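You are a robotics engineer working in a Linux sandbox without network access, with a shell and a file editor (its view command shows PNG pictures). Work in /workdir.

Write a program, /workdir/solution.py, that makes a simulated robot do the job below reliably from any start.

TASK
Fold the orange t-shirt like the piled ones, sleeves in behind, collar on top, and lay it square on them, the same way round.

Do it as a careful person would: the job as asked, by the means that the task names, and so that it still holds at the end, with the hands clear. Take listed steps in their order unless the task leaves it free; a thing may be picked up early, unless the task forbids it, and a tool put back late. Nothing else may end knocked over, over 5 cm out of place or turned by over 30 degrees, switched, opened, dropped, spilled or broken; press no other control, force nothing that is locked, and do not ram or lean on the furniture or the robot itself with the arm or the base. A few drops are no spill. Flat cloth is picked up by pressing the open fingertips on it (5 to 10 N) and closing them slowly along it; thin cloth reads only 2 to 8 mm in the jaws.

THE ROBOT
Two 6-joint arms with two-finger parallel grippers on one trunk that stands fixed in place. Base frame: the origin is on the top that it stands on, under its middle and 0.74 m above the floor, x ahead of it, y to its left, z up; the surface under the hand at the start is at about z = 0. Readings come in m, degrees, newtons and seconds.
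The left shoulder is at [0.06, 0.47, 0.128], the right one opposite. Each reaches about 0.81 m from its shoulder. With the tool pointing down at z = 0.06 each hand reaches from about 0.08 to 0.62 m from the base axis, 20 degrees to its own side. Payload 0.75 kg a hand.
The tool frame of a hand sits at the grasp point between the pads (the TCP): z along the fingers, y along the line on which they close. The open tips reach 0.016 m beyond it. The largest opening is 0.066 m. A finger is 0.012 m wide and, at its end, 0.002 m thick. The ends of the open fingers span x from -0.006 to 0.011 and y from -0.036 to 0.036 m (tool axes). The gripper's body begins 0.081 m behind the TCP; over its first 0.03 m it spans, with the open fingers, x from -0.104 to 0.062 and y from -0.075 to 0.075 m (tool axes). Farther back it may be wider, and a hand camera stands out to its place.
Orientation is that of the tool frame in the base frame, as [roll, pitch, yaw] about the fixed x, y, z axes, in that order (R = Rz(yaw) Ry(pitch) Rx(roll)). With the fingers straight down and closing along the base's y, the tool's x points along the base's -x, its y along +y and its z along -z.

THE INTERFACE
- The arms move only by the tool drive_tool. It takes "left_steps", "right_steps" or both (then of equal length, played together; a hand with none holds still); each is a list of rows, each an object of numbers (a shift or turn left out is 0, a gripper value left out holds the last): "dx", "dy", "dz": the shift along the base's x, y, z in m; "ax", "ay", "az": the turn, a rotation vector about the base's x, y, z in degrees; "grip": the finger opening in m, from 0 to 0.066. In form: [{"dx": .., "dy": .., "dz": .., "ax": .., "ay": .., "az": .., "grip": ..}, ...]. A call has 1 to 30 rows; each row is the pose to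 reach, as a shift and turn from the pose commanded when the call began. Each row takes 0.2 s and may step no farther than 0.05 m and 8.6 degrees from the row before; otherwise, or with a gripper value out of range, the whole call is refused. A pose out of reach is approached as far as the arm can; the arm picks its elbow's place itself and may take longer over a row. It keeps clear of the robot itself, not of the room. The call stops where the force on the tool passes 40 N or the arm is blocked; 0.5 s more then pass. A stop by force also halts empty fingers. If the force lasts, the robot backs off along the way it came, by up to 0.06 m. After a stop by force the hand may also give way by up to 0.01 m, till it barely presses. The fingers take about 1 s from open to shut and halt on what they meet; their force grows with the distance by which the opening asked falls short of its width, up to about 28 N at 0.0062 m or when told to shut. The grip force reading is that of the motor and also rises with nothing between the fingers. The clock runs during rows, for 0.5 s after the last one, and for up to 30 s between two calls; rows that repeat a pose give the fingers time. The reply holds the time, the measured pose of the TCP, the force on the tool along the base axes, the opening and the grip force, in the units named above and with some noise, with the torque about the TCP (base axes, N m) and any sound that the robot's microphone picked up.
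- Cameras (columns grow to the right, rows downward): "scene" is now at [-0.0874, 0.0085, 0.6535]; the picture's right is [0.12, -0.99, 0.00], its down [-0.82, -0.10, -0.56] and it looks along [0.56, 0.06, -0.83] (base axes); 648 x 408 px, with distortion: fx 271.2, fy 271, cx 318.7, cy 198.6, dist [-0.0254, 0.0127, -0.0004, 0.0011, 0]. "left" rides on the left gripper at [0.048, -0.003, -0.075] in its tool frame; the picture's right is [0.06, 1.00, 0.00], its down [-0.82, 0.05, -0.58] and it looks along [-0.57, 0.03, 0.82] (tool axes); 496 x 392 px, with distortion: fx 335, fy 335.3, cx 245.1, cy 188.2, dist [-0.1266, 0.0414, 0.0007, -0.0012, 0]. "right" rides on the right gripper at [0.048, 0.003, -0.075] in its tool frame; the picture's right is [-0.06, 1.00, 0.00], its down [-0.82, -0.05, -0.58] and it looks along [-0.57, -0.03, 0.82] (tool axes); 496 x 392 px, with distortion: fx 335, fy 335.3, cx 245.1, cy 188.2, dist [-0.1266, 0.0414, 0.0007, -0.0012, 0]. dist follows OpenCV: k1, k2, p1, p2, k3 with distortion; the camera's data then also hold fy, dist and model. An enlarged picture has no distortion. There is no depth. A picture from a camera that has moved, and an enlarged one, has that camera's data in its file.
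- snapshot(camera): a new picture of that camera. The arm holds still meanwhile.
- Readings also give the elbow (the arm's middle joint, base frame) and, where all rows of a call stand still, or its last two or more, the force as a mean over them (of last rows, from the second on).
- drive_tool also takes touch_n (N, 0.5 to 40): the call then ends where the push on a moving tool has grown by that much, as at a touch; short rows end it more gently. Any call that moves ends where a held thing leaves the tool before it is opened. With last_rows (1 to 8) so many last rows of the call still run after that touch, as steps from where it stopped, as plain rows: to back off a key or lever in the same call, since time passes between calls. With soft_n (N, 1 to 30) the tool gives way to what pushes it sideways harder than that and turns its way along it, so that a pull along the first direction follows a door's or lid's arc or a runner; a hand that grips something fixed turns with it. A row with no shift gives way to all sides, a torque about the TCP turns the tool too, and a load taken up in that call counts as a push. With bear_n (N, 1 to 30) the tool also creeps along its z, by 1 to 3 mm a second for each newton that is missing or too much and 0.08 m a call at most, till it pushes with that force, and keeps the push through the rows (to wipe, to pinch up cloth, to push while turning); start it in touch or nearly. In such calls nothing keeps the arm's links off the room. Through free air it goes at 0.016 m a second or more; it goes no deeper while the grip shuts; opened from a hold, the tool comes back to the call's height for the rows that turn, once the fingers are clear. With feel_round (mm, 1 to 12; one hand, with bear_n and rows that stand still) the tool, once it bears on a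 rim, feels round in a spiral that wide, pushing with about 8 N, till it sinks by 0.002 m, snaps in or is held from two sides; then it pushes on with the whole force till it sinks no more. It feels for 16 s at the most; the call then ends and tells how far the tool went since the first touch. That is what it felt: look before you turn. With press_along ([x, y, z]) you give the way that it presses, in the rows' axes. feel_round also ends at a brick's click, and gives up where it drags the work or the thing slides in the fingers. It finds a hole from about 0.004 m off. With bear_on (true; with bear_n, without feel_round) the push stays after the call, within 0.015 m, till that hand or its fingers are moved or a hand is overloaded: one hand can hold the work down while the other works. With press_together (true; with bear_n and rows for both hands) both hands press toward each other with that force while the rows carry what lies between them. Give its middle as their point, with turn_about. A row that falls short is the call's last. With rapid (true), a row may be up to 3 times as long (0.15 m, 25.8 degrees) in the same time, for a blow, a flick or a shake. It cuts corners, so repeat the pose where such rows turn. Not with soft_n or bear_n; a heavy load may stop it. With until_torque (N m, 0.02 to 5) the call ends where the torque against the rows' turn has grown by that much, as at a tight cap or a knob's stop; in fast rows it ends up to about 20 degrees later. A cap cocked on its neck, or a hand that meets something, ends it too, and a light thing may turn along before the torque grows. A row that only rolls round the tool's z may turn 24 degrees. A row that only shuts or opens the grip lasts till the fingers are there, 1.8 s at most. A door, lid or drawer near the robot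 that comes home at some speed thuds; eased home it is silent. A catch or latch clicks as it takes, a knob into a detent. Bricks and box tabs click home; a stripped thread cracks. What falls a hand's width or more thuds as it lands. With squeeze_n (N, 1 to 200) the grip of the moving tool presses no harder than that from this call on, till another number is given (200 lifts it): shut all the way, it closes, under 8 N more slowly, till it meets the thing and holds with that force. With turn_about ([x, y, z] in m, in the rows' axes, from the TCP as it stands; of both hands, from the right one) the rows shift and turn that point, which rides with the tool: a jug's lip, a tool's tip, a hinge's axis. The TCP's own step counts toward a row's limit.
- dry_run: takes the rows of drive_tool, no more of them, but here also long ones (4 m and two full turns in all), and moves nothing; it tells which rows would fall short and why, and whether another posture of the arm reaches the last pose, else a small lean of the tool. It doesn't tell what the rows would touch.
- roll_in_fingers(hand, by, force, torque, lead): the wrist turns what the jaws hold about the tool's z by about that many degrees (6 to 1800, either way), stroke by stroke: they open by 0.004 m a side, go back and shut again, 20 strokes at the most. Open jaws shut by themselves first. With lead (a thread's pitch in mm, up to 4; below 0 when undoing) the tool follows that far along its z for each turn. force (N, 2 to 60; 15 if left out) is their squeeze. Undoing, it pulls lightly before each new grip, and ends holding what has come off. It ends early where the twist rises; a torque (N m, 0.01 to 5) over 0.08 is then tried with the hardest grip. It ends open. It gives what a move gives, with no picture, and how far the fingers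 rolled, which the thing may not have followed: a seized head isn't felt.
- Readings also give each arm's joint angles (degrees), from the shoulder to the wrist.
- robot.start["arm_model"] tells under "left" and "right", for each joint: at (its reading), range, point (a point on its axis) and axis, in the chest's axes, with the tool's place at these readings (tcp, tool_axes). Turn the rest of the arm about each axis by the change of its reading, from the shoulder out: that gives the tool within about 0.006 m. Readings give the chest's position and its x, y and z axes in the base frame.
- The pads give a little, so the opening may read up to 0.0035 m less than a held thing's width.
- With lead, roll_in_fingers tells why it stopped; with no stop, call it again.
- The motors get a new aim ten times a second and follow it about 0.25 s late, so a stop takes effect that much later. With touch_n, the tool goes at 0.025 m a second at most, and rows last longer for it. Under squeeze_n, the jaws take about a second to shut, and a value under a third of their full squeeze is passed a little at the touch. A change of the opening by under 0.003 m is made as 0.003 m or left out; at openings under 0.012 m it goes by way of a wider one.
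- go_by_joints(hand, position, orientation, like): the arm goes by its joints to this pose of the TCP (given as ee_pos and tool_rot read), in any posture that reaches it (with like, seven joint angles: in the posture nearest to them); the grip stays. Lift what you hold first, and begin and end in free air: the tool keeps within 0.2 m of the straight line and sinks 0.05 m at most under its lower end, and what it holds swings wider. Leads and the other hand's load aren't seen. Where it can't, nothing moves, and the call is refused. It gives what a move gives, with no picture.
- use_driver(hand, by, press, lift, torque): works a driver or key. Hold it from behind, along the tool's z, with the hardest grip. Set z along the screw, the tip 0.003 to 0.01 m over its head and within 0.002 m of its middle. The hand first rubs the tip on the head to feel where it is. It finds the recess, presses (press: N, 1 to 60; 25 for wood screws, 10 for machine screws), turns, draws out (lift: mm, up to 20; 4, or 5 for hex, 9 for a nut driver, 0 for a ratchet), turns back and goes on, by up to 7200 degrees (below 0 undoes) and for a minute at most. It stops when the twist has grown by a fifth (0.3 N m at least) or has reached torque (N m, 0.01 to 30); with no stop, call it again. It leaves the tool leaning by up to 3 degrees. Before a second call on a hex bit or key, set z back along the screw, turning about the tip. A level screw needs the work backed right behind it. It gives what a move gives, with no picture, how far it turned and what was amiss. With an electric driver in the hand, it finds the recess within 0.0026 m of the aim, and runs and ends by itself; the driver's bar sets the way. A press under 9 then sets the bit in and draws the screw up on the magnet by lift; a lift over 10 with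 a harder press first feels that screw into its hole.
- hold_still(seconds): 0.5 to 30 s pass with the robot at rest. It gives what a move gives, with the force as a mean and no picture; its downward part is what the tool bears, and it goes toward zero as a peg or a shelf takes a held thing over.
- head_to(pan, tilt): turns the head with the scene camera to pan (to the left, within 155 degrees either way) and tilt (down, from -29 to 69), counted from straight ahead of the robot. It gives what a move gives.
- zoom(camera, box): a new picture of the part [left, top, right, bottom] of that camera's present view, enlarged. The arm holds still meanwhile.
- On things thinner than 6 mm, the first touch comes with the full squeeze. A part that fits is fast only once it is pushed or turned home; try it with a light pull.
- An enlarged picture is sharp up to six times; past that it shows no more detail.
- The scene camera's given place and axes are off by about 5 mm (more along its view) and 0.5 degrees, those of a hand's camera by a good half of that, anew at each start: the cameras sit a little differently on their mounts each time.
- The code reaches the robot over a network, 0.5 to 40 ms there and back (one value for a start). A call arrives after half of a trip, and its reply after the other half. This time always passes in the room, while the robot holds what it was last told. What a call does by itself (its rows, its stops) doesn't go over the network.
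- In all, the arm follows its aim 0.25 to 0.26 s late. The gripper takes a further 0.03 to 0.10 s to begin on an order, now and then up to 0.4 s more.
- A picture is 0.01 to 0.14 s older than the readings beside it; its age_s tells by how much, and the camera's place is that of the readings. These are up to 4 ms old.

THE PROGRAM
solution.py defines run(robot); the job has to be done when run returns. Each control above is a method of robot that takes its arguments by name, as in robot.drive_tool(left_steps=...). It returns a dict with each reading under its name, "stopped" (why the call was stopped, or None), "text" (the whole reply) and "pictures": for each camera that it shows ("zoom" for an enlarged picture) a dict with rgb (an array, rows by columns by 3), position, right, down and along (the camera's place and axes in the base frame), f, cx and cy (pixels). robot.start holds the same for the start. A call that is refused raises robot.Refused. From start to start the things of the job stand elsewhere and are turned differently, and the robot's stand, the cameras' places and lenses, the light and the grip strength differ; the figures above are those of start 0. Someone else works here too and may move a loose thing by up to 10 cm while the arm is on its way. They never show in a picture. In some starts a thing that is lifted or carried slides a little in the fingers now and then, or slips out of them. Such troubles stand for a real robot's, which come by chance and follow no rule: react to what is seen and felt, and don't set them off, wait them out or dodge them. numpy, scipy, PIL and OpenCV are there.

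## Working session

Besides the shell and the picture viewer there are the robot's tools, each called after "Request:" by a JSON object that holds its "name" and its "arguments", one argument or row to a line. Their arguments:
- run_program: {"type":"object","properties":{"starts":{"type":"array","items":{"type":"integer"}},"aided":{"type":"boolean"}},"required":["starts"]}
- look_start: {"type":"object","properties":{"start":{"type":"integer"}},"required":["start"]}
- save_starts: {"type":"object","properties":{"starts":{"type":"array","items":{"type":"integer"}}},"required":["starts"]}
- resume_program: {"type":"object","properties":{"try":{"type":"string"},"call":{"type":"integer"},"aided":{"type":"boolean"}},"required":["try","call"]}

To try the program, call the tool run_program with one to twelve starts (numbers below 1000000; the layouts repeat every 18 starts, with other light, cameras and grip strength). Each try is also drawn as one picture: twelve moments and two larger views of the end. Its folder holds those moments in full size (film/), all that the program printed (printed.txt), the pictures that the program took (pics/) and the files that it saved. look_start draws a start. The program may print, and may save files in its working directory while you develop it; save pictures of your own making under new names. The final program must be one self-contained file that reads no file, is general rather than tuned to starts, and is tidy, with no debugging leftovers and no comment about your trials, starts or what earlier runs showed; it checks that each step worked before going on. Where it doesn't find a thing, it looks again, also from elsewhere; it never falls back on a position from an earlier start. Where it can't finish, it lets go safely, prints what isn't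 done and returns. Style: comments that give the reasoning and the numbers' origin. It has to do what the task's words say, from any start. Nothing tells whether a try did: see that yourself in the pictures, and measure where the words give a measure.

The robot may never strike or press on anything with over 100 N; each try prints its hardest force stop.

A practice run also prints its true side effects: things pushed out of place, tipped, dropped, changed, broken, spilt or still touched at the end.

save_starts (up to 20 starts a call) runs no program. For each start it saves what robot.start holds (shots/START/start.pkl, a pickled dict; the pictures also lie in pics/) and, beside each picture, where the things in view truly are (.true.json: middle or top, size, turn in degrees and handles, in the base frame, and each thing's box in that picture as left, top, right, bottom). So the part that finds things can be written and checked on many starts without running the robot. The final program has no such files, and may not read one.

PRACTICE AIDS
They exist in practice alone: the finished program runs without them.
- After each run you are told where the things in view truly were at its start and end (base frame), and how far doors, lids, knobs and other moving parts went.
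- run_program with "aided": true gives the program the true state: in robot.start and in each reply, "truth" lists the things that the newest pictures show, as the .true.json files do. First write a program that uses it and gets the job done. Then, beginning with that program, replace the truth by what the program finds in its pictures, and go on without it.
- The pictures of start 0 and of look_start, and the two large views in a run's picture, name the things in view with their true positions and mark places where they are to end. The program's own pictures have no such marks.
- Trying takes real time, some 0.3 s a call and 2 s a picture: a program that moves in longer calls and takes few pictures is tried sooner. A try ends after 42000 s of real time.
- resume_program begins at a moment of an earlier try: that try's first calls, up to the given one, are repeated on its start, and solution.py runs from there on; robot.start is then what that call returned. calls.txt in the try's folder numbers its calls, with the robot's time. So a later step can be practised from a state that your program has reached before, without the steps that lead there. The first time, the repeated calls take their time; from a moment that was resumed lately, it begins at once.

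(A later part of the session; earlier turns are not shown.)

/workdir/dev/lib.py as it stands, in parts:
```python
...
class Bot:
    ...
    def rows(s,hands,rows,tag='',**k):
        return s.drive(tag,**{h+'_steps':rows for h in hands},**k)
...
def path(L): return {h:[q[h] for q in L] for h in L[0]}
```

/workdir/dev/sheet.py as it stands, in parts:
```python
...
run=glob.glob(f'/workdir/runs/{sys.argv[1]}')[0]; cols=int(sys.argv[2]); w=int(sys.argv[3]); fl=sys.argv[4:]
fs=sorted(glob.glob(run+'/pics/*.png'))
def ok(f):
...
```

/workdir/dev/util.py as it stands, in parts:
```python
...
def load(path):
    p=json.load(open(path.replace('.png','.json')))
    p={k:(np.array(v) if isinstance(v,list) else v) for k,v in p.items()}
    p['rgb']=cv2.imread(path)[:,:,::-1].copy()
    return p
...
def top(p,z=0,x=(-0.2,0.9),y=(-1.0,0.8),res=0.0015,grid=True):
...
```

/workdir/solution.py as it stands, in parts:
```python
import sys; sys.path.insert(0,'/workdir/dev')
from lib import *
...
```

```bash
cd /workdir; cat > dev/grid.py <<'E'
import sys,glob,cv2,numpy as np,re
# grid.py runno width filter idx,idx,... [starts]: one row per start, chosen pictures (python indices among those matching filter)
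no,w,fl=sys.argv[1],int(sys.argv[2]),sys.argv[3].split(','); idx=[int(i) for i in sys.argv[4].split(',')] if sys.argv[4]!='all' else None
runs=sorted(glob.glob(f'/workdir/runs/{no}_*'),key=lambda r:int(re.findall(r'start(\d+)',r)[0]))
if len(sys.argv)>5: runs=[r for r in runs if re.findall(r'start(\d+)',r)[0] in sys.argv[5].split(',')]
h=int(w*0.64); rows=[]
for r in runs:
    fs=[f for f in sorted(glob.glob(r+'/pics/*.png')) if any(a in f.split('/')[-1] for a in fl) and not f.split('/')[-1].startswith('000')]
    if idx: fs=[fs[i] if -len(fs)<=i<len(fs) else None for i in idx]
    ims=[]
    for f in fs:
        if f is None: ims.append(np.zeros((h,w,3),np.uint8)); continue
        im=cv2.imread(f); s=min(w/im.shape[1],h/im.shape[0]); im=cv2.resize(im,None,fx=s,fy=s,interpolation=cv2.INTER_AREA)[:h,:w]
        im=cv2.copyMakeBorder(im,0,h-im.shape[0],0,w-im.shape[1],0); cv2.putText(im,re.findall(r'start(\d+)',r)[0]+':'+f.split('/')[-1][:3],(3,14),0,0.5,(255,0,0),2); ims.append(im)
    if ims: rows.append(np.hstack(ims))
W=max(r.shape[1] for r in rows)
cv2.imwrite('/workdir/view/g.png',np.vstack([cv2.copyMakeBorder(r,0,0,0,W-r.shape[1],0) for r in rows]))
E
python3 dev/grid.py 006 330 zoom,scene 0,3,4,5,-1; for d in runs/006*; do echo $d; grep -E "close|open|lay " $d/log.txt; done
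```

```text
runs/006_start1
close   t=14.8 (320s)  L [338   6  22] Fz 3.5 w 4.8/27 | R [ 270 -300  151] Fz -0.1 w 66.0/0
close   t=22.2 (636s)  L [340 125 162] Fz 0.0 w 4.4/27 | R [360 -95  17] Fz 8.1 w 2.1/27
lay     t=33.4 (939s)  L [126 304  84] Fz -0.8 w 3.1/27 | R [ 123 -306  124] Fz 0.3 w 1.5/27
open    t=36.0 (1006s)  L [195 298  33] Fz -0.2 w 30.1/0 | R [ 236 -295   34] Fz -0.2 w 30.4/0
runs/006_start13
close   t=19.3 (462s)  L [349 -12  20] Fz 5.1 w 2.6/9 | R [ 268 -300  153] Fz 0.6 w 66.0/0
close   t=26.9 (747s)  L [349 106 159] Fz 0.0 w 2.4/9 | R [ 332 -120   16] Fz 6.9 w 3.2/33
lay     t=36.0 (938s)  L [185 303 354] Fz 0.6 w 2.4/10 | R [ 185 -303  394] Fz 1.0 w 2.9/33
lay     t=39.3 (1010s)  L [528 300  28] Fz 0.5 w 2.4/9 | R [ 565 -300   26] Fz 0.1 w 2.9/33
open    t=40.4 (1037s)  L [530 300  28] Fz -0.5 w 30.4/0 | R [ 567 -301   25] Fz -0.9 w 29.9/0
runs/006_start14
close   t=6.3 (59s)  L [359 193  24] Fz 1.2 w 0.0/18 | R [ 334 -251  238] Fz 0.1 w 66.1/0
open    t=9.5 (81s)  L [315 429  39] Fz -0.9 w 39.9/0 | R [ 334 -251  238] Fz 0.9 w 66.1/0
close   t=18.1 (139s)  L [338 -78  33] Fz -1.1 w 0.0/25 | R [ 270 -299  151] Fz -0.1 w 66.1/0
close   t=23.9 (273s)  L [338 -81  78] Fz 0.3 w 0.0/26 | R [ 383 -321   21] Fz 7.8 w 3.0/33
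lay     t=34.7 (705s)  L [128 301  42] Fz 1.0 w 0.0/26 | R [  97 -303   42] Fz 0.9 w 2.7/33
open    t=35.8 (741s)  L [127 302  39] Fz 0.4 w 30.0/0 | R [  97 -303   40] Fz 0.5 w 29.6/0
runs/006_start3
close   t=17.6 (426s)  L [325   8  24] Fz 5.8 w 4.2/33 | R [ 266 -292  149] Fz 0.9 w 20.2/0
close   t=25.1 (719s)  L [325 124 166] Fz -2.3 w 3.8/33 | R [ 329 -100   17] Fz 7.9 w 2.0/33
lay     t=36.1 (995s)  L [127 302  79] Fz 0.4 w 2.9/33 | R [ 119 -303  121] Fz -0.1 w 2.0/33
open    t=38.8 (1053s)  L [193 302  37] Fz -0.1 w 29.8/0 | R [ 238 -300   34] Fz -0.3 w 29.9/0
runs/006_start6
close   t=16.1 (357s)  L [319  12  24] Fz 6.9 w 7.6/20 | R [ 266 -294  150] Fz -0.1 w 20.5/0
close   t=24.2 (777s)  L [319 130 166] Fz -1.5 w 7.2/18 | R [254  52  18] Fz 7.1 w 1.5/30
lay     t=32.6 (990s)  L [136 299 600] Fz -2.9 w 0.0/26 | R [ 115 -298  638] Fz -4.0 w 1.1/29
lay     t=33.3 (1004s)  L [144 299 585] Fz 1.8 w 0.0/26 | R [ 128 -298  616] Fz 1.8 w 1.1/30
open    t=34.5 (1034s)  L [144 298 584] Fz 1.6 w 30.0/0 | R [ 128 -298  614] Fz 2.6 w 30.0/0
runs/006_start8
close   t=15.9 (327s)  L [322   8  19] Fz 5.8 w 2.0/33 | R [ 268 -292  148] Fz -0.3 w 19.6/0
close   t=23.6 (627s)  L [323 128 154] Fz 0.1 w 2.2/33 | R [319 -96  17] Fz 7.6 w 2.2/33
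lay     t=32.8 (850s)  L [185 303 353] Fz 0.7 w 1.9/33 | R [ 184 -300  396] Fz 1.5 w 2.2/34
lay     t=36.4 (933s)  L [528 299  27] Fz 0.1 w 1.9/33 | R [ 566 -302   24] Fz 0.5 w 2.2/33
open    t=37.9 (970s)  L [530 299  26] Fz 0.8 w 29.9/0 | R [ 566 -301   24] Fz -0.3 w 30.3/0
```

View /workdir/view/g.png

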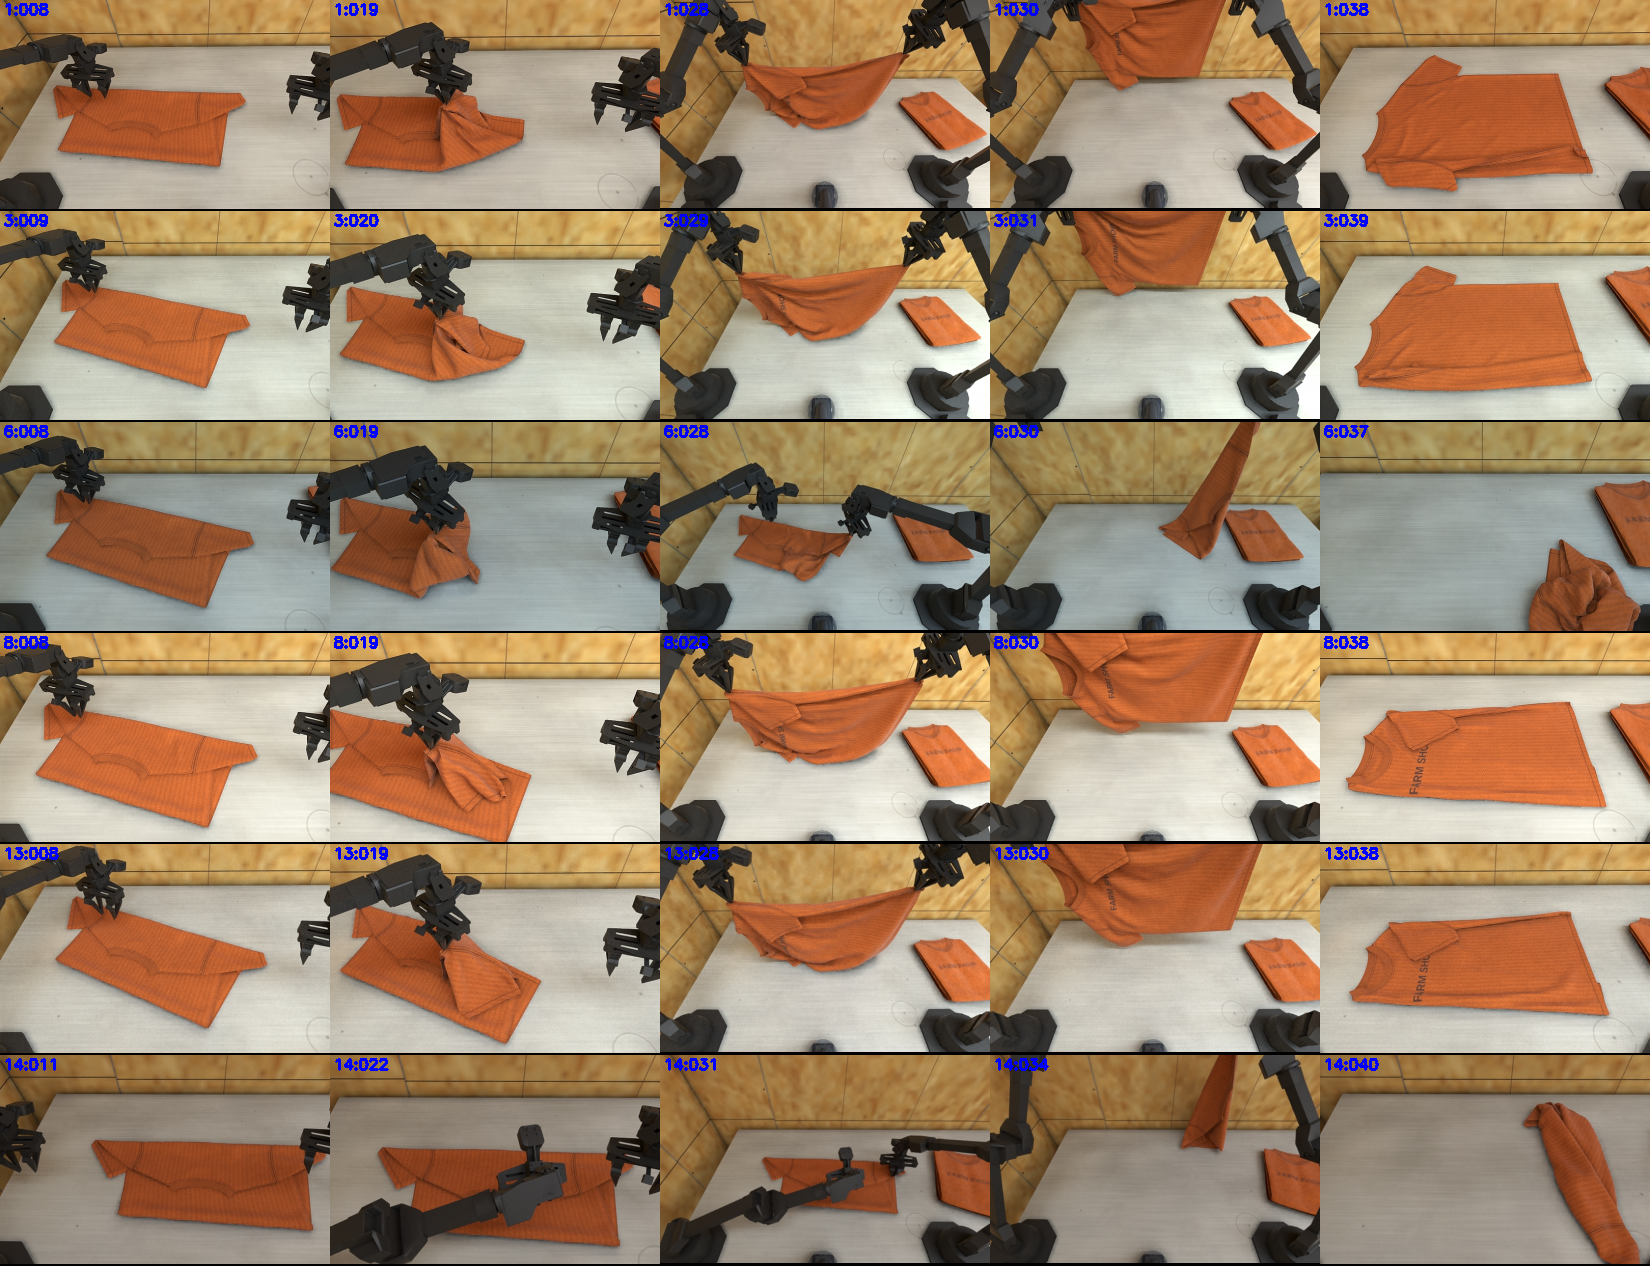

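```bash
cd /workdir; cat > dev/tops.py <<'E'
import sys,glob,re
sys.path.insert(0,'/workdir/dev')
from util import *
# tops.py runno filter idx,idx starts cols res x0 x1 y0 y1 z
no,fl=sys.argv[1],sys.argv[2].split(','); idx=[int(i) for i in sys.argv[3].split(',')]
runs=sorted(glob.glob(f'/workdir/runs/{no}_*'),key=lambda r:int(re.findall(r'start(\d+)',r)[0]))
if sys.argv[4]!='all': runs=[r for r in runs if re.findall(r'start(\d+)',r)[0] in sys.argv[4].split(',')]
cols=int(sys.argv[5]); res,x0,x1,y0,y1,z=map(float,sys.argv[6:12]); ims=[]
for r in runs:
    fs=[f for f in sorted(glob.glob(r+'/pics/*.png')) if any(a in f.split('/')[-1] for a in fl) and not f.split('/')[-1].startswith('000')]
    for i in idx:
        if not -len(fs)<=i<len(fs): continue
        im=top(load(fs[i]),z,(x0,x1),(y0,y1),res); cv2.putText(im,re.findall(r'start(\d+)',r)[0]+':'+fs[i].split('/')[-1][:3],(30,34),0,0.6,(255,0,0),2); ims.append(im)
while len(ims)%cols: ims.append(np.zeros_like(ims[0]))
cv2.imwrite('/workdir/view/t.png',np.vstack([np.hstack(ims[i:i+cols]) for i in range(0,len(ims),cols)]))
E
python3 dev/tops.py 006 zoom -1 1,3,8,13 2 0.0012 0.08 0.72 -0.42 0.45 0.005; cat runs/006_start14/log.txt | head -12; grep -v truth runs/006_start13/log.txt | head -16;  grep -v truth runs/006_start6/log.txt | sed -n 14,22p
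```

```text
above   t=2.8 (5s)  L [355 194  65] Fz -0.6 w 50.2/0 | R [ 334 -251  238] Fz 0.7 w 66.1/0
near    t=3.5 (6s)  L [359 192  39] Fz 0.8 w 50.2/0 | R [ 334 -251  238] Fz -0.2 w 66.1/0
bear    t=5.0 (29s)  L [359 192  27] Fz 1.6 w 50.2/0 | R [ 334 -251  238] Fz 1.1 w 66.1/0
close   t=6.3 (59s)  L [359 193  24] Fz 1.2 w 0.0/18 | R [ 334 -251  238] Fz 0.1 w 66.1/0
drag    t=8.2 (78s)  L [316 428  39] Fz 0.0 w 0.0/19 | R [ 334 -251  238] Fz -0.3 w 66.1/0
open    t=9.5 (81s)  L [315 429  39] Fz -0.9 w 39.9/0 | R [ 334 -251  238] Fz 0.9 w 66.1/0
up      t=11.4 (85s)  L [312 427 115] Fz -1.7 w 39.9/0 | R [ 270 -298  152] Fz 0.7 w 66.1/0
   truth [[0.493, 0.151, 0.002], [0.396, -0.337, 0.002], [0.418, -0.387, 0.008], [0.486, 0.323, 0.018]] [0.318, -0.018, 0.01] 0.03
above   t=14.6 (96s)  L [338 -81  67] Fz 0.8 w 39.9/0 | R [ 270 -299  151] Fz 0.4 w 66.1/0
near    t=15.3 (98s)  L [338 -81  68] Fz 0.8 w 39.9/0 | R [ 270 -299  151] Fz 1.1 w 66.1/0
bear    t=16.8 (107s)  L [338 -78  36] Fz -1.0 w 39.9/0 | R [ 270 -299  151] Fz -0.4 w 66.1/0
   truth [[0.493, 0.151, 0.002], [0.396, -0.337, 0.002], [0.418, -0.387, 0.008], [0.486, 0.323, 0.018]] [0.318, -0.018, 0.01] 0.03
above   t=2.7 (5s)  L [448  86  70] Fz -0.9 w 50.0/0 | R [ 371 -190  211] Fz 0.5 w 66.0/0
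near    t=3.6 (10s)  L [456  79  33] Fz 0.2 w 50.0/0 | R [ 371 -190  211] Fz 0.2 w 66.0/0
bear    t=5.1 (60s)  L [457  79  23] Fz 3.2 w 50.0/0 | R [ 371 -190  211] Fz 0.7 w 66.0/0
drag    t=7.2 (137s)  L [499 261  22] Fz 5.0 w 49.6/0 | R [ 371 -190  211] Fz 0.6 w 66.0/0
up      t=9.4 (186s)  L [500 268  91] Fz -0.9 w 50.0/0 | R [ 270 -299  154] Fz 0.5 w 66.0/0
above   t=11.3 (193s)  L [340  -9  76] Fz -0.3 w 39.9/0 | R [ 269 -300  153] Fz 0.7 w 66.0/0
near    t=12.2 (199s)  L [347 -13  33] Fz -0.1 w 39.9/0 | R [ 269 -300  153] Fz -0.5 w 66.0/0
bear    t=13.8 (243s)  L [347 -13  21] Fz 4.8 w 40.1/0 | R [ 269 -300  153] Fz -0.2 w 66.0/0
close   t=19.3 (462s)  L [349 -12  20] Fz 5.1 w 2.6/9 | R [ 268 -300  153] Fz 0.6 w 66.0/0
lift    t=21.6 (563s)  L [349 105 158] Fz 0.1 w 2.4/9 | R [ 268 -300  153] Fz 0.8 w 66.0/0
above   t=23.2 (624s)  L [349 106 158] Fz -0.1 w 2.4/9 | R [ 325 -131   64] Fz 0.0 w 39.9/0
near    t=24.1 (654s)  L [349 106 158] Fz 0.1 w 2.4/9 | R [ 332 -122   27] Fz 1.3 w 39.9/0
bear    t=25.6 (704s)  L [349 106 159] Fz -0.1 w 2.4/9 | R [ 332 -122   16] Fz 10.9 w 40.1/1
close   t=26.9 (747s)  L [349 106 159] Fz 0.0 w 2.4/9 | R [ 332 -120   16] Fz 6.9 w 3.2/33
spread  t=30.4 (833s)  L [377 294 385] Fz -3.1 w 2.4/10 | R [ 380 -293  418] Fz -4.0 w 3.1/34
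hang    t=32.9 (884s)  L [437 290 581] Fz 0.7 w 2.4/10 | R [ 437 -291  623] Fz -0.4 w 3.1/33
close   t=24.2 (777s)  L [319 130 166] Fz -1.5 w 7.2/18 | R [254  52  18] Fz 7.1 w 1.5/30
spread  t=26.9 (866s) stopped in row 8 (left hand): the held thing left the tool; the commanded pose is now the measured one L [328 198 238] Fz -1.3 w 0.0/25 | R [ 296 -120  188] Fz -0.7 w 1.1/30
hang    t=30.4 (945s)  L [437 290 585] Fz -2.2 w 0.0/26 | R [ 436 -291  627] Fz -4.7 w 1.1/30
lay     t=32.6 (990s)  L [136 299 600] Fz -2.9 w 0.0/26 | R [ 115 -298  638] Fz -4.0 w 1.1/29
lay     t=33.3 (1004s)  L [144 299 585] Fz 1.8 w 0.0/26 | R [ 128 -298  616] Fz 1.8 w 1.1/30
open    t=34.5 (1034s)  L [144 298 584] Fz 1.6 w 30.0/0 | R [ 128 -298  614] Fz 2.6 w 30.0/0
up      t=35.6 (1061s)  L [146 300 636] Fz -0.5 w 30.0/0 | R [ 129 -299  676] Fz -0.4 w 30.0/0
```

View /workdir/view/t.png

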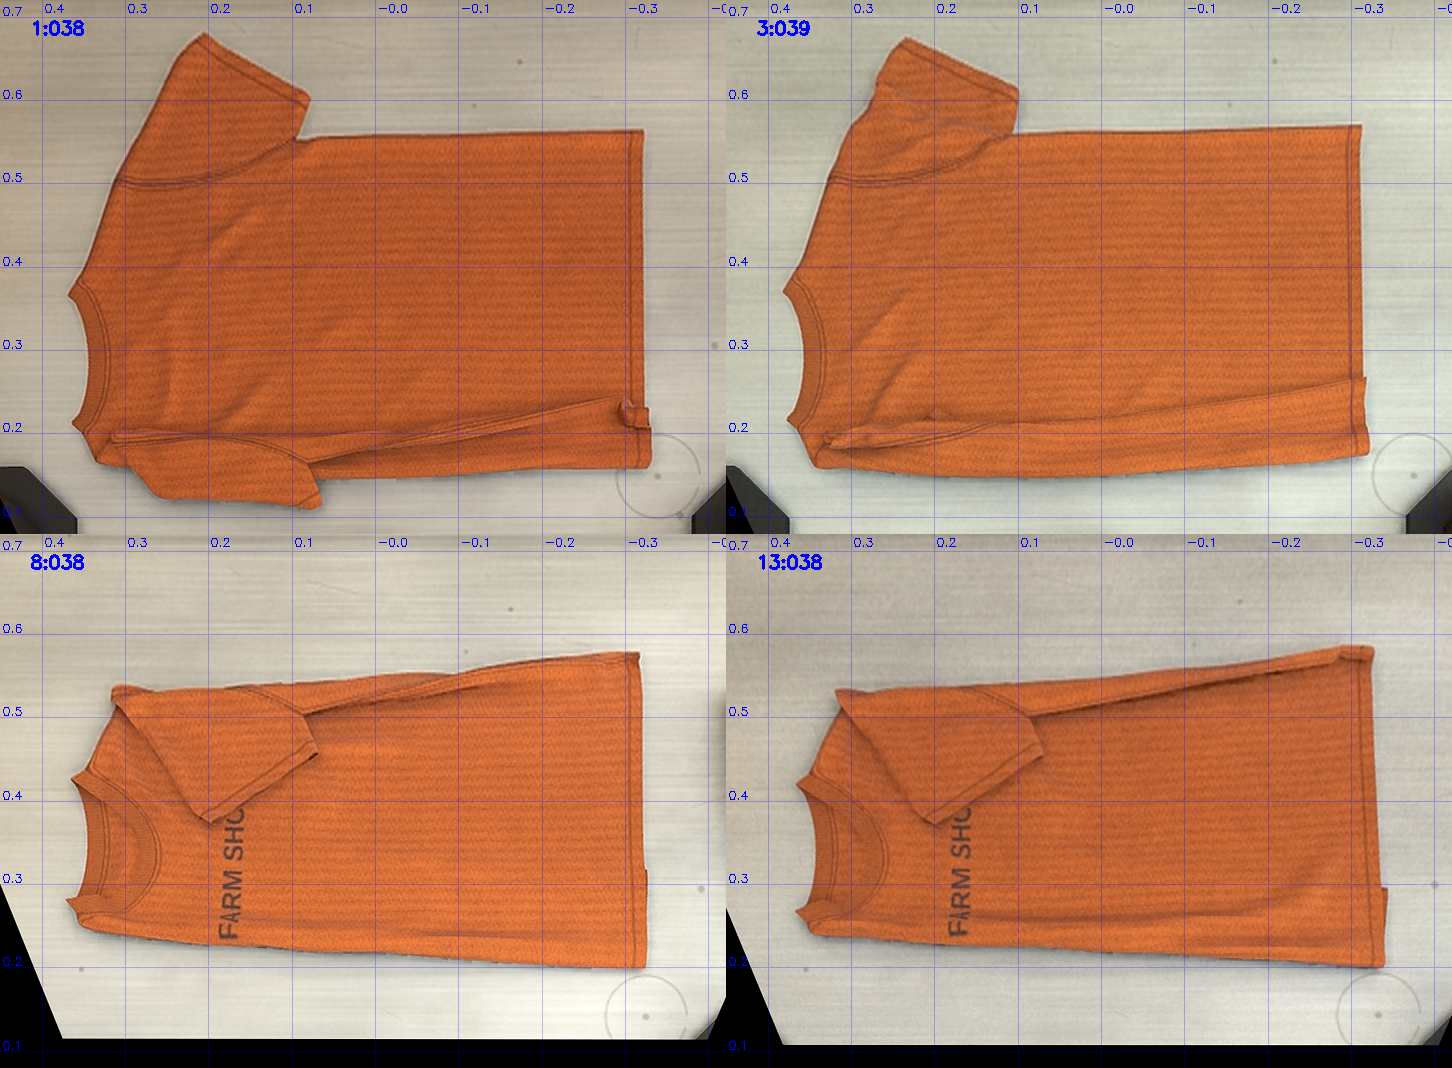

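```bash
cd /workdir; ls; ls runs; cat dev/lib.py; cat solution.py
```

```text
dev
pics
runs
shots
solution.py
start0
view
002_start1
003_start0
004_start0
005_start1
005_start14
005_start17
005_start6
005_start9
006_start1
006_start13
006_start14
006_start3
006_start6
006_start8
import numpy as np, time, cv2
from scipy.spatial.transform import Rotation as Rot, Slerp
H=('left','right')
def down(yaw=0.,tilt=0.,toward=0.):
    """fingers down; yaw 0 closes along y. tilt: the tips lean toward azimuth `toward`."""
    R=Rot.from_euler('z',yaw,degrees=True)*Rot.from_euler('y',180,degrees=True)
    a=np.radians(toward)
    return Rot.from_rotvec(np.radians(tilt)*np.array([np.sin(a),-np.cos(a),0]))*R
class Bot:
    def __init__(s,robot):
        s.r=robot; s.last=robot.start; s.t0=time.time()
    def pos(s,h): return np.array(s.last[h+'_ee_pos'],float)
    def rot(s,h): return Rot.from_euler('xyz',s.last[h+'_tool_rot'],degrees=True)
    def log(s,*a):
        with open('log.txt','a') as f: print(*a,file=f)
    def show(s,tag=''):
        r=s.last
        s.log(f"{tag:7s} t={r['t']} ({time.time()-s.t0:.0f}s) {r['stopped'] or ''}",' | '.join(f"{h[0].upper()} {np.round(np.array(r[h+'_ee_pos'])*1000).astype(int)} Fz {r[h+'_wrist_force'][2]} w {r[h+'_width']*1000:.1f}/{r[h+'_gripper_force']:.0f}" for h in H))
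    def drive(s,tag='',**k):
        s.last=s.r.drive_tool(**k); s.show(tag); return s.last
    def move(s,tag='',speed=0.2,turn=40,grip=None,**k):
        """left/right: list of (pos,rot) waypoints, same count"""
        W={h:k.pop(h) for h in H if h in k}
        W={h:(w if isinstance(w,list) else [w]) for h,w in W.items()}
        n=len(next(iter(W.values())))
        cur={h:(s.pos(h),s.rot(h)) for h in W}; base=dict(cur); P={h:[] for h in W}
        for i in range(n):
            nxt={h:(np.array(W[h][i][0],float),W[h][i][1] if W[h][i][1] is not None else cur[h][1]) for h in W}
            m=max(max(np.linalg.norm(nxt[h][0]-cur[h][0])/(speed*.2),np.degrees((nxt[h][1]*cur[h][1].inv()).magnitude())/(turn*.2)) for h in W)
            m=max(1,int(np.ceil(m)))
            for h in W:
                sl=Slerp([0,1],Rot.concatenate([cur[h][1],nxt[h][1]]))
                for j in range(1,m+1): P[h].append((cur[h][0]+(nxt[h][0]-cur[h][0])*j/m,sl(j/m)))
            cur=nxt
        N=len(next(iter(P.values())))
        for a in range(0,N,30):
            rows={}
            for h in W:
                rows[h+'_steps']=[]
                for p,R in P[h][a:a+30]:
                    d=p-base[h][0]; v=(R*base[h][1].inv()).as_rotvec(degrees=True)
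                    row=dict(zip(('dx','dy','dz','ax','ay','az'),map(float,(*d,*v))))
                    if grip is not None: row['grip']=grip
                    rows[h+'_steps'].append(row)
                base[h]=P[h][min(a+30,N)-1]
            s.drive(tag,**rows,**k)
            if s.last['stopped']: break
        return s.last
    def rows(s,hands,rows,tag='',**k):
        return s.drive(tag,**{h+'_steps':rows for h in hands},**k)
    def snap(s,cam='scene'):
        r=s.r.snapshot(camera=cam)
        for t in r.get('truth',[]):
            if t['name']=='work t-shirt': s.truth=t; s.log('   truth',t['own_corners'],t['neck'],t['top_z'])
        return r['pictures'][cam]
    def zoom(s,box,cam='scene'):
        return s.r.zoom(camera=cam,box=box)['pictures']['zoom']
SH={'left':np.array([0.06,0.47,0.128]),'right':np.array([0.06,-0.47,0.128])}
Z=np.array([0,0,1.])
HEM0=np.array([[0.471,0.162],[0.259,-0.288]])
MARK0=dict(SL=(0.370,0.228),SR=(0.231,-0.177),NL=(0.290,0.130),NR=(0.227,-0.045),EL=(0.515,0.340),ER=(0.287,-0.369),
  AL=(0.365,0.247),FL=(0.234,0.277),FR=(0.077,-0.203),HR=(0.259,-0.288),HL=(0.471,0.162))
def marks(t):
    h=np.array(t['own_corners'])[:2,:2]
    a=np.arctan2(*(h[0]-h[1])[::-1])-np.arctan2(*(HEM0[0]-HEM0[1])[::-1])
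    R=np.array([[np.cos(a),-np.sin(a)],[np.sin(a),np.cos(a)]])
    T=lambda p:np.append(R@(np.array(p)-HEM0.mean(0))+h.mean(0),0)
    return {k:T(v) for k,v in MARK0.items()},np.degrees(a),T
def unit(a): a=np.radians(a); return np.array([np.cos(a),np.sin(a),0])
def azim(v): return float(np.degrees(np.arctan2(v[1],v[0])))
def shirt_truth(r): return [t for t in r['truth'] if t['name']=='work t-shirt'][0]
import os
def start_no(): return int(os.getcwd().split('start')[-1].split('_')[0])
def lean(h,p,yaw,toward,reach=0.582,maxt=110):
    for t in np.arange(0,maxt,2.):
        R=down(yaw,t,toward)
        if np.linalg.norm(np.array(p)-R.apply([0,0,0.2])-SH[h])<=reach: return R
    return R
def pinch_rot(h,p,yaw):
    """lean about the closing axis only"""
    rad=azim(np.array(p)-SH[h]); tw=yaw if np.cos(np.radians(rad-yaw))>0 else yaw+180
    return lean(h,p,yaw,tw,maxt=52)
def pinch(b,G,w=0.04,press=5,top=0.012,pics=False,above=True):
    """G: hand->(tip point xy, R)"""
    tcp=lambda h,z:np.array([*G[h][0][:2],z])-G[h][1].apply([0,0,0.016])
    if above: b.move('above',**{h:(tcp(h,0.05),G[h][1]) for h in G},grip=w,speed=0.24)
    b.move('near',**{h:(tcp(h,top),G[h][1]) for h in G},grip=w)
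    b.rows(G,[{}]*5,'bear',bear_n=press,press_along=[0,0,-1])
    if pics:
        for h in G: b.snap(h)
    b.rows(G,[dict(grip=0)],'close',bear_n=press,press_along=[0,0,-1])
    if pics:
        for h in G: b.snap(h)
def path(L): return {h:[q[h] for q in L] for h in L[0]}
import sys; sys.path.insert(0,'/workdir/dev')
from lib import *
def run(robot):
    b=Bot(robot); n=start_no()
    drag,lay={1:('one','P'),3:('two','P'),8:('two','Q'),13:('one','Q'),14:('pinch','F'),6:('two','Q2')}[n]
    m,a,T=marks(shirt_truth(robot.start))
    robot.head_to(pan=0,tilt=48)
    goal=np.array([0.30,0.0,0])
    if drag=='pinch':
        p=T((0.35,0.235)); yaw=a-15
        pinch(b,{'left':(p,down(yaw))},w=0.05)
        q=b.pos('left'); b.move('drag',left=[(q+[0,0.02,0.015],None),(q+goal-m['SR']+0.015*Z,None)])
        b.rows(['left'],[dict(grip=0.04)],'open'); hs=['left']
    else:
        pts={'left':T((0.37,0.13))}; da=0
        if drag=='two': pts={'left':T((0.39,0.17)),'right':T((0.27,-0.17))}; da=0-a
        hs=list(pts)
        G=lambda p,f:m['SR']+f*(goal-m['SR'])+Rot.from_euler('z',f*da,degrees=True).apply(p-m['SR'])
        w=0.05 if drag=='one' else 0.02
        b.move('above',**{h:[(pts[h]+0.07*Z,down(a-19))] for h in hs},grip=w,speed=0.24)
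        b.move('near',**{h:[(pts[h]+0.028*Z,down(a-19))] for h in hs})
        b.rows(hs,[{}]*5,'bear',bear_n=3)
        b.move('drag',**{h:[(G(pts[h],f)+b.pos(h)-pts[h],down(a-19+f*da)) for f in (0.5,1)] for h in hs},bear_n=3,speed=0.15)
    b.move('up',left=[(b.pos('left')+0.08*Z,None)]*2,right=[(b.pos('right')+0.08*Z,None),([0.27,-0.3,0.15],down(-20))])
    b.zoom([100,100,470,350]); b.snap()
    t=b.truth; m,a,T=marks(t)
    p=T((0.246,-0.158)); yaw=a
    pinch(b,{'left':(p,pinch_rot('left',p,yaw))},w=0.04,pics=True)
    b.move('lift',left=[(b.pos('left')+0.06*Z,None),(b.pos('left')+[0,0.12,0.15],down(yaw-40))])
    b.snap(); b.zoom([170,100,480,330])
    m2,a2,T2=marks(b.truth)
    p=T2((0.243,-0.272)); yaw=a2-25
    pinch(b,{'right':(p,pinch_rot('right',p,yaw))},w=0.04,top=0.006,pics=True)
    def P(x,z,s=0.297,dz=0.04,dx=0): return {h:(q,lean(h,q,-90,0)) for h,q in zip(H,(np.array([x,s,z]),np.array([x+dx,-s,z+dz])))}
    b.move('spread',**path([{h:(b.pos(h)+0.05*Z,None) for h in H},P(0.33,0.25,0.25),P(0.38,0.38)])); b.snap()
    if lay in 'PF':
        b.move('hang',**path([P(0.48,0.52),P(0.59,0.56,dz=0.02)])); b.snap()
        if lay=='P':
            b.move('lay',**path([P(0.55,0.47),P(0.18,0.12),P(0.125,0.07)])); b.snap()
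            b.move('fold',**path([P(0.16,0.065),P(0.2,0.035,dz=0,dx=0.04)])); b.snap()
        else:
            b.move('lay',**path([P(0.55,0.47),P(0.18,0.12),P(0.13,0.03,dz=0,dx=-0.03)])); b.snap()
    else:
        b.move('hang',**path([P(0.42,0.52),P(0.43,0.59)])); b.snap()
        if lay=='Q':
            b.move('lay',**path([P(0.40,0.54),P(0.19,0.345)])); b.snap()
            b.move('lay',**path([P(0.23,0.29),P(0.5,0.06,dx=0.02,dz=0.02),P(0.535,0.03,dx=0.04,dz=0)])); b.snap()
        else:
            b.move('lay',**path([P(0.12,0.59),P(0.10,0.55),P(0.6,0.06,dx=0.02,dz=0.02),P(0.62,0.03,dx=0.03,dz=0)])); b.snap()
    b.rows(H,[dict(grip=0.03)],'open')
    b.move('up',**path([{h:(b.pos(h)+0.08*Z,None) for h in H},P(0.25,0.3,0.5,dz=0)])); b.snap(); b.zoom([140,100,510,350])
```

```bash
cd /workdir; cat dev/util.py dev/sheet.py dev/grid.py dev/tops.py; ls runs/006_start1 runs/006_start1/pics | head -80
```

```text
import cv2,numpy as np,json,pickle
def load(path):
    p=json.load(open(path.replace('.png','.json')))
    p={k:(np.array(v) if isinstance(v,list) else v) for k,v in p.items()}
    p['rgb']=cv2.imread(path)[:,:,::-1].copy()
    return p
def project(p,P):
    d=np.asarray(P,float)-p['position']
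    z=d@p['along']; z=np.where(z>1e-3,z,np.nan)
    x=d@p['right']/z; y=d@p['down']/z
    if 'dist' in p:
        k1,k2,p1,p2,k3=p['dist']; r=x*x+y*y; s=1+k1*r+k2*r*r+k3*r**3
        x,y=x*s+2*p1*x*y+p2*(r+2*x*x), y*s+p1*(r+2*y*y)+2*p2*x*y
    return np.stack([p['f']*x+p['cx'],p.get('fy',p['f'])*y+p['cy']],-1)
def top(p,z=0,x=(-0.2,0.9),y=(-1.0,0.8),res=0.0015,grid=True):
    xs=np.arange(x[1],x[0],-res); ys=np.arange(y[1],y[0],-res)
    X,Y=np.meshgrid(xs,ys,indexing='ij')
    uv=np.nan_to_num(project(p,np.stack([X,Y,np.full_like(X,z)],-1)),nan=-10).astype(np.float32)
    im=cv2.remap(p['rgb'],uv[...,0],uv[...,1],cv2.INTER_CUBIC)[:,:,::-1].copy()
    if grid:
        o=im.copy()
        for gx in np.arange(np.ceil(x[0]*10)/10,x[1],0.1):
            r=int(round((x[1]-gx)/res)); cv2.line(o,(0,r),(im.shape[1],r),(255,0,0),1); cv2.putText(im,f'{gx:.1f}',(2,r-2),0,0.4,(255,0,0),1); cv2.putText(o,f'{gx:.1f}',(2,r-2),0,0.4,(255,0,0),1)
        for gy in np.arange(np.ceil(y[0]*10)/10,y[1],0.1):
            c=int(round((y[1]-gy)/res)); cv2.line(o,(c,0),(c,im.shape[0]),(255,0,0),1); cv2.putText(im,f'{gy:.1f}',(c+2,12),0,0.4,(255,0,0),1); cv2.putText(o,f'{gy:.1f}',(c+2,12),0,0.4,(255,0,0),1)
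        im=cv2.addWeighted(im,0.75,o,0.25,0)
    return im
import sys,glob,cv2,numpy as np
# sheet.py run [cols] [width] [filters...]
run=glob.glob(f'/workdir/runs/{sys.argv[1]}')[0]; cols=int(sys.argv[2]); w=int(sys.argv[3]); fl=sys.argv[4:]
fs=sorted(glob.glob(run+'/pics/*.png'))
def ok(f):
    b=f.split('/')[-1]; n=int(b.split('_')[0])
    if not fl: return n>0
    for a in fl:
        if '-' in a:
            lo,hi=a.split('-')
            if int(lo)<=n<=int(hi): return True
        elif a.isdigit():
            if n==int(a): return True
        elif a in b: return True
    return False
fs=[f for f in fs if ok(f)]
h=int(w*0.66); ims=[]
for f in fs:
    im=cv2.imread(f); s=min(w/im.shape[1],h/im.shape[0]); im=cv2.resize(im,None,fx=s,fy=s,interpolation=cv2.INTER_AREA)[:h,:w]
    im=cv2.copyMakeBorder(im,0,h-im.shape[0],0,w-im.shape[1],0); cv2.putText(im,f.split('/')[-1][:-4],(3,14),0,0.5,(255,0,0),2); ims.append(im)
while len(ims)%cols: ims.append(np.zeros_like(ims[0]))
cv2.imwrite('/workdir/view/s.png',np.vstack([np.hstack(ims[i:i+cols]) for i in range(0,len(ims),cols)]))
import sys,glob,cv2,numpy as np,re
# grid.py runno width filter idx,idx,... [starts]: one row per start, chosen pictures (python indices among those matching filter)
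no,w,fl=sys.argv[1],int(sys.argv[2]),sys.argv[3].split(','); idx=[int(i) for i in sys.argv[4].split(',')] if sys.argv[4]!='all' else None
runs=sorted(glob.glob(f'/workdir/runs/{no}_*'),key=lambda r:int(re.findall(r'start(\d+)',r)[0]))
if len(sys.argv)>5: runs=[r for r in runs if re.findall(r'start(\d+)',r)[0] in sys.argv[5].split(',')]
h=int(w*0.64); rows=[]
for r in runs:
    fs=[f for f in sorted(glob.glob(r+'/pics/*.png')) if any(a in f.split('/')[-1] for a in fl) and not f.split('/')[-1].startswith('000')]
    if idx: fs=[fs[i] if -len(fs)<=i<len(fs) else None for i in idx]
    ims=[]
    for f in fs:
        if f is None: ims.append(np.zeros((h,w,3),np.uint8)); continue
        im=cv2.imread(f); s=min(w/im.shape[1],h/im.shape[0]); im=cv2.resize(im,None,fx=s,fy=s,interpolation=cv2.INTER_AREA)[:h,:w]
        im=cv2.copyMakeBorder(im,0,h-im.shape[0],0,w-im.shape[1],0); cv2.putText(im,re.findall(r'start(\d+)',r)[0]+':'+f.split('/')[-1][:3],(3,14),0,0.5,(255,0,0),2); ims.append(im)
    if ims: rows.append(np.hstack(ims))
W=max(r.shape[1] for r in rows)
cv2.imwrite('/workdir/view/g.png',np.vstack([cv2.copyMakeBorder(r,0,0,0,W-r.shape[1],0) for r in rows]))
import sys,glob,re
sys.path.insert(0,'/workdir/dev')
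from util import *
# tops.py runno filter idx,idx starts cols res x0 x1 y0 y1 z
no,fl=sys.argv[1],sys.argv[2].split(','); idx=[int(i) for i in sys.argv[3].split(',')]
runs=sorted(glob.glob(f'/workdir/runs/{no}_*'),key=lambda r:int(re.findall(r'start(\d+)',r)[0]))
if sys.argv[4]!='all': runs=[r for r in runs if re.findall(r'start(\d+)',r)[0] in sys.argv[4].split(',')]
cols=int(sys.argv[5]); res,x0,x1,y0,y1,z=map(float,sys.argv[6:12]); ims=[]
for r in runs:
    fs=[f for f in sorted(glob.glob(r+'/pics/*.png')) if any(a in f.split('/')[-1] for a in fl) and not f.split('/')[-1].startswith('000')]
    for i in idx:
        if not -len(fs)<=i<len(fs): continue
        im=top(load(fs[i]),z,(x0,x1),(y0,y1),res); cv2.putText(im,re.findall(r'start(\d+)',r)[0]+':'+fs[i].split('/')[-1][:3],(30,34),0,0.6,(255,0,0),2); ims.append(im)
while len(ims)%cols: ims.append(np.zeros_like(ims[0]))
cv2.imwrite('/workdir/view/t.png',np.vstack([np.hstack(ims[i:i+cols]) for i in range(0,len(ims),cols)]))
runs/006_start1:
calls.txt
film
film.png
log.txt
pics
printed.txt
solution.py

runs/006_start1/pics:
000_left.json
000_left.png
000_right.json
000_right.png
000_scene.json
000_scene.png
008_zoom.json
008_zoom.png
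009_scene.json
009_scene.png
013_left.json
013_left.png
016_left.json
016_left.png
018_scene.json
018_scene.png
019_zoom.json
019_zoom.png
023_right.json
023_right.png
026_right.json
026_right.png
028_scene.json
028_scene.png
030_scene.json
030_scene.png
032_scene.json
032_scene.png
034_scene.json
034_scene.png
037_scene.json
037_scene.png
038_zoom.json
038_zoom.png
```

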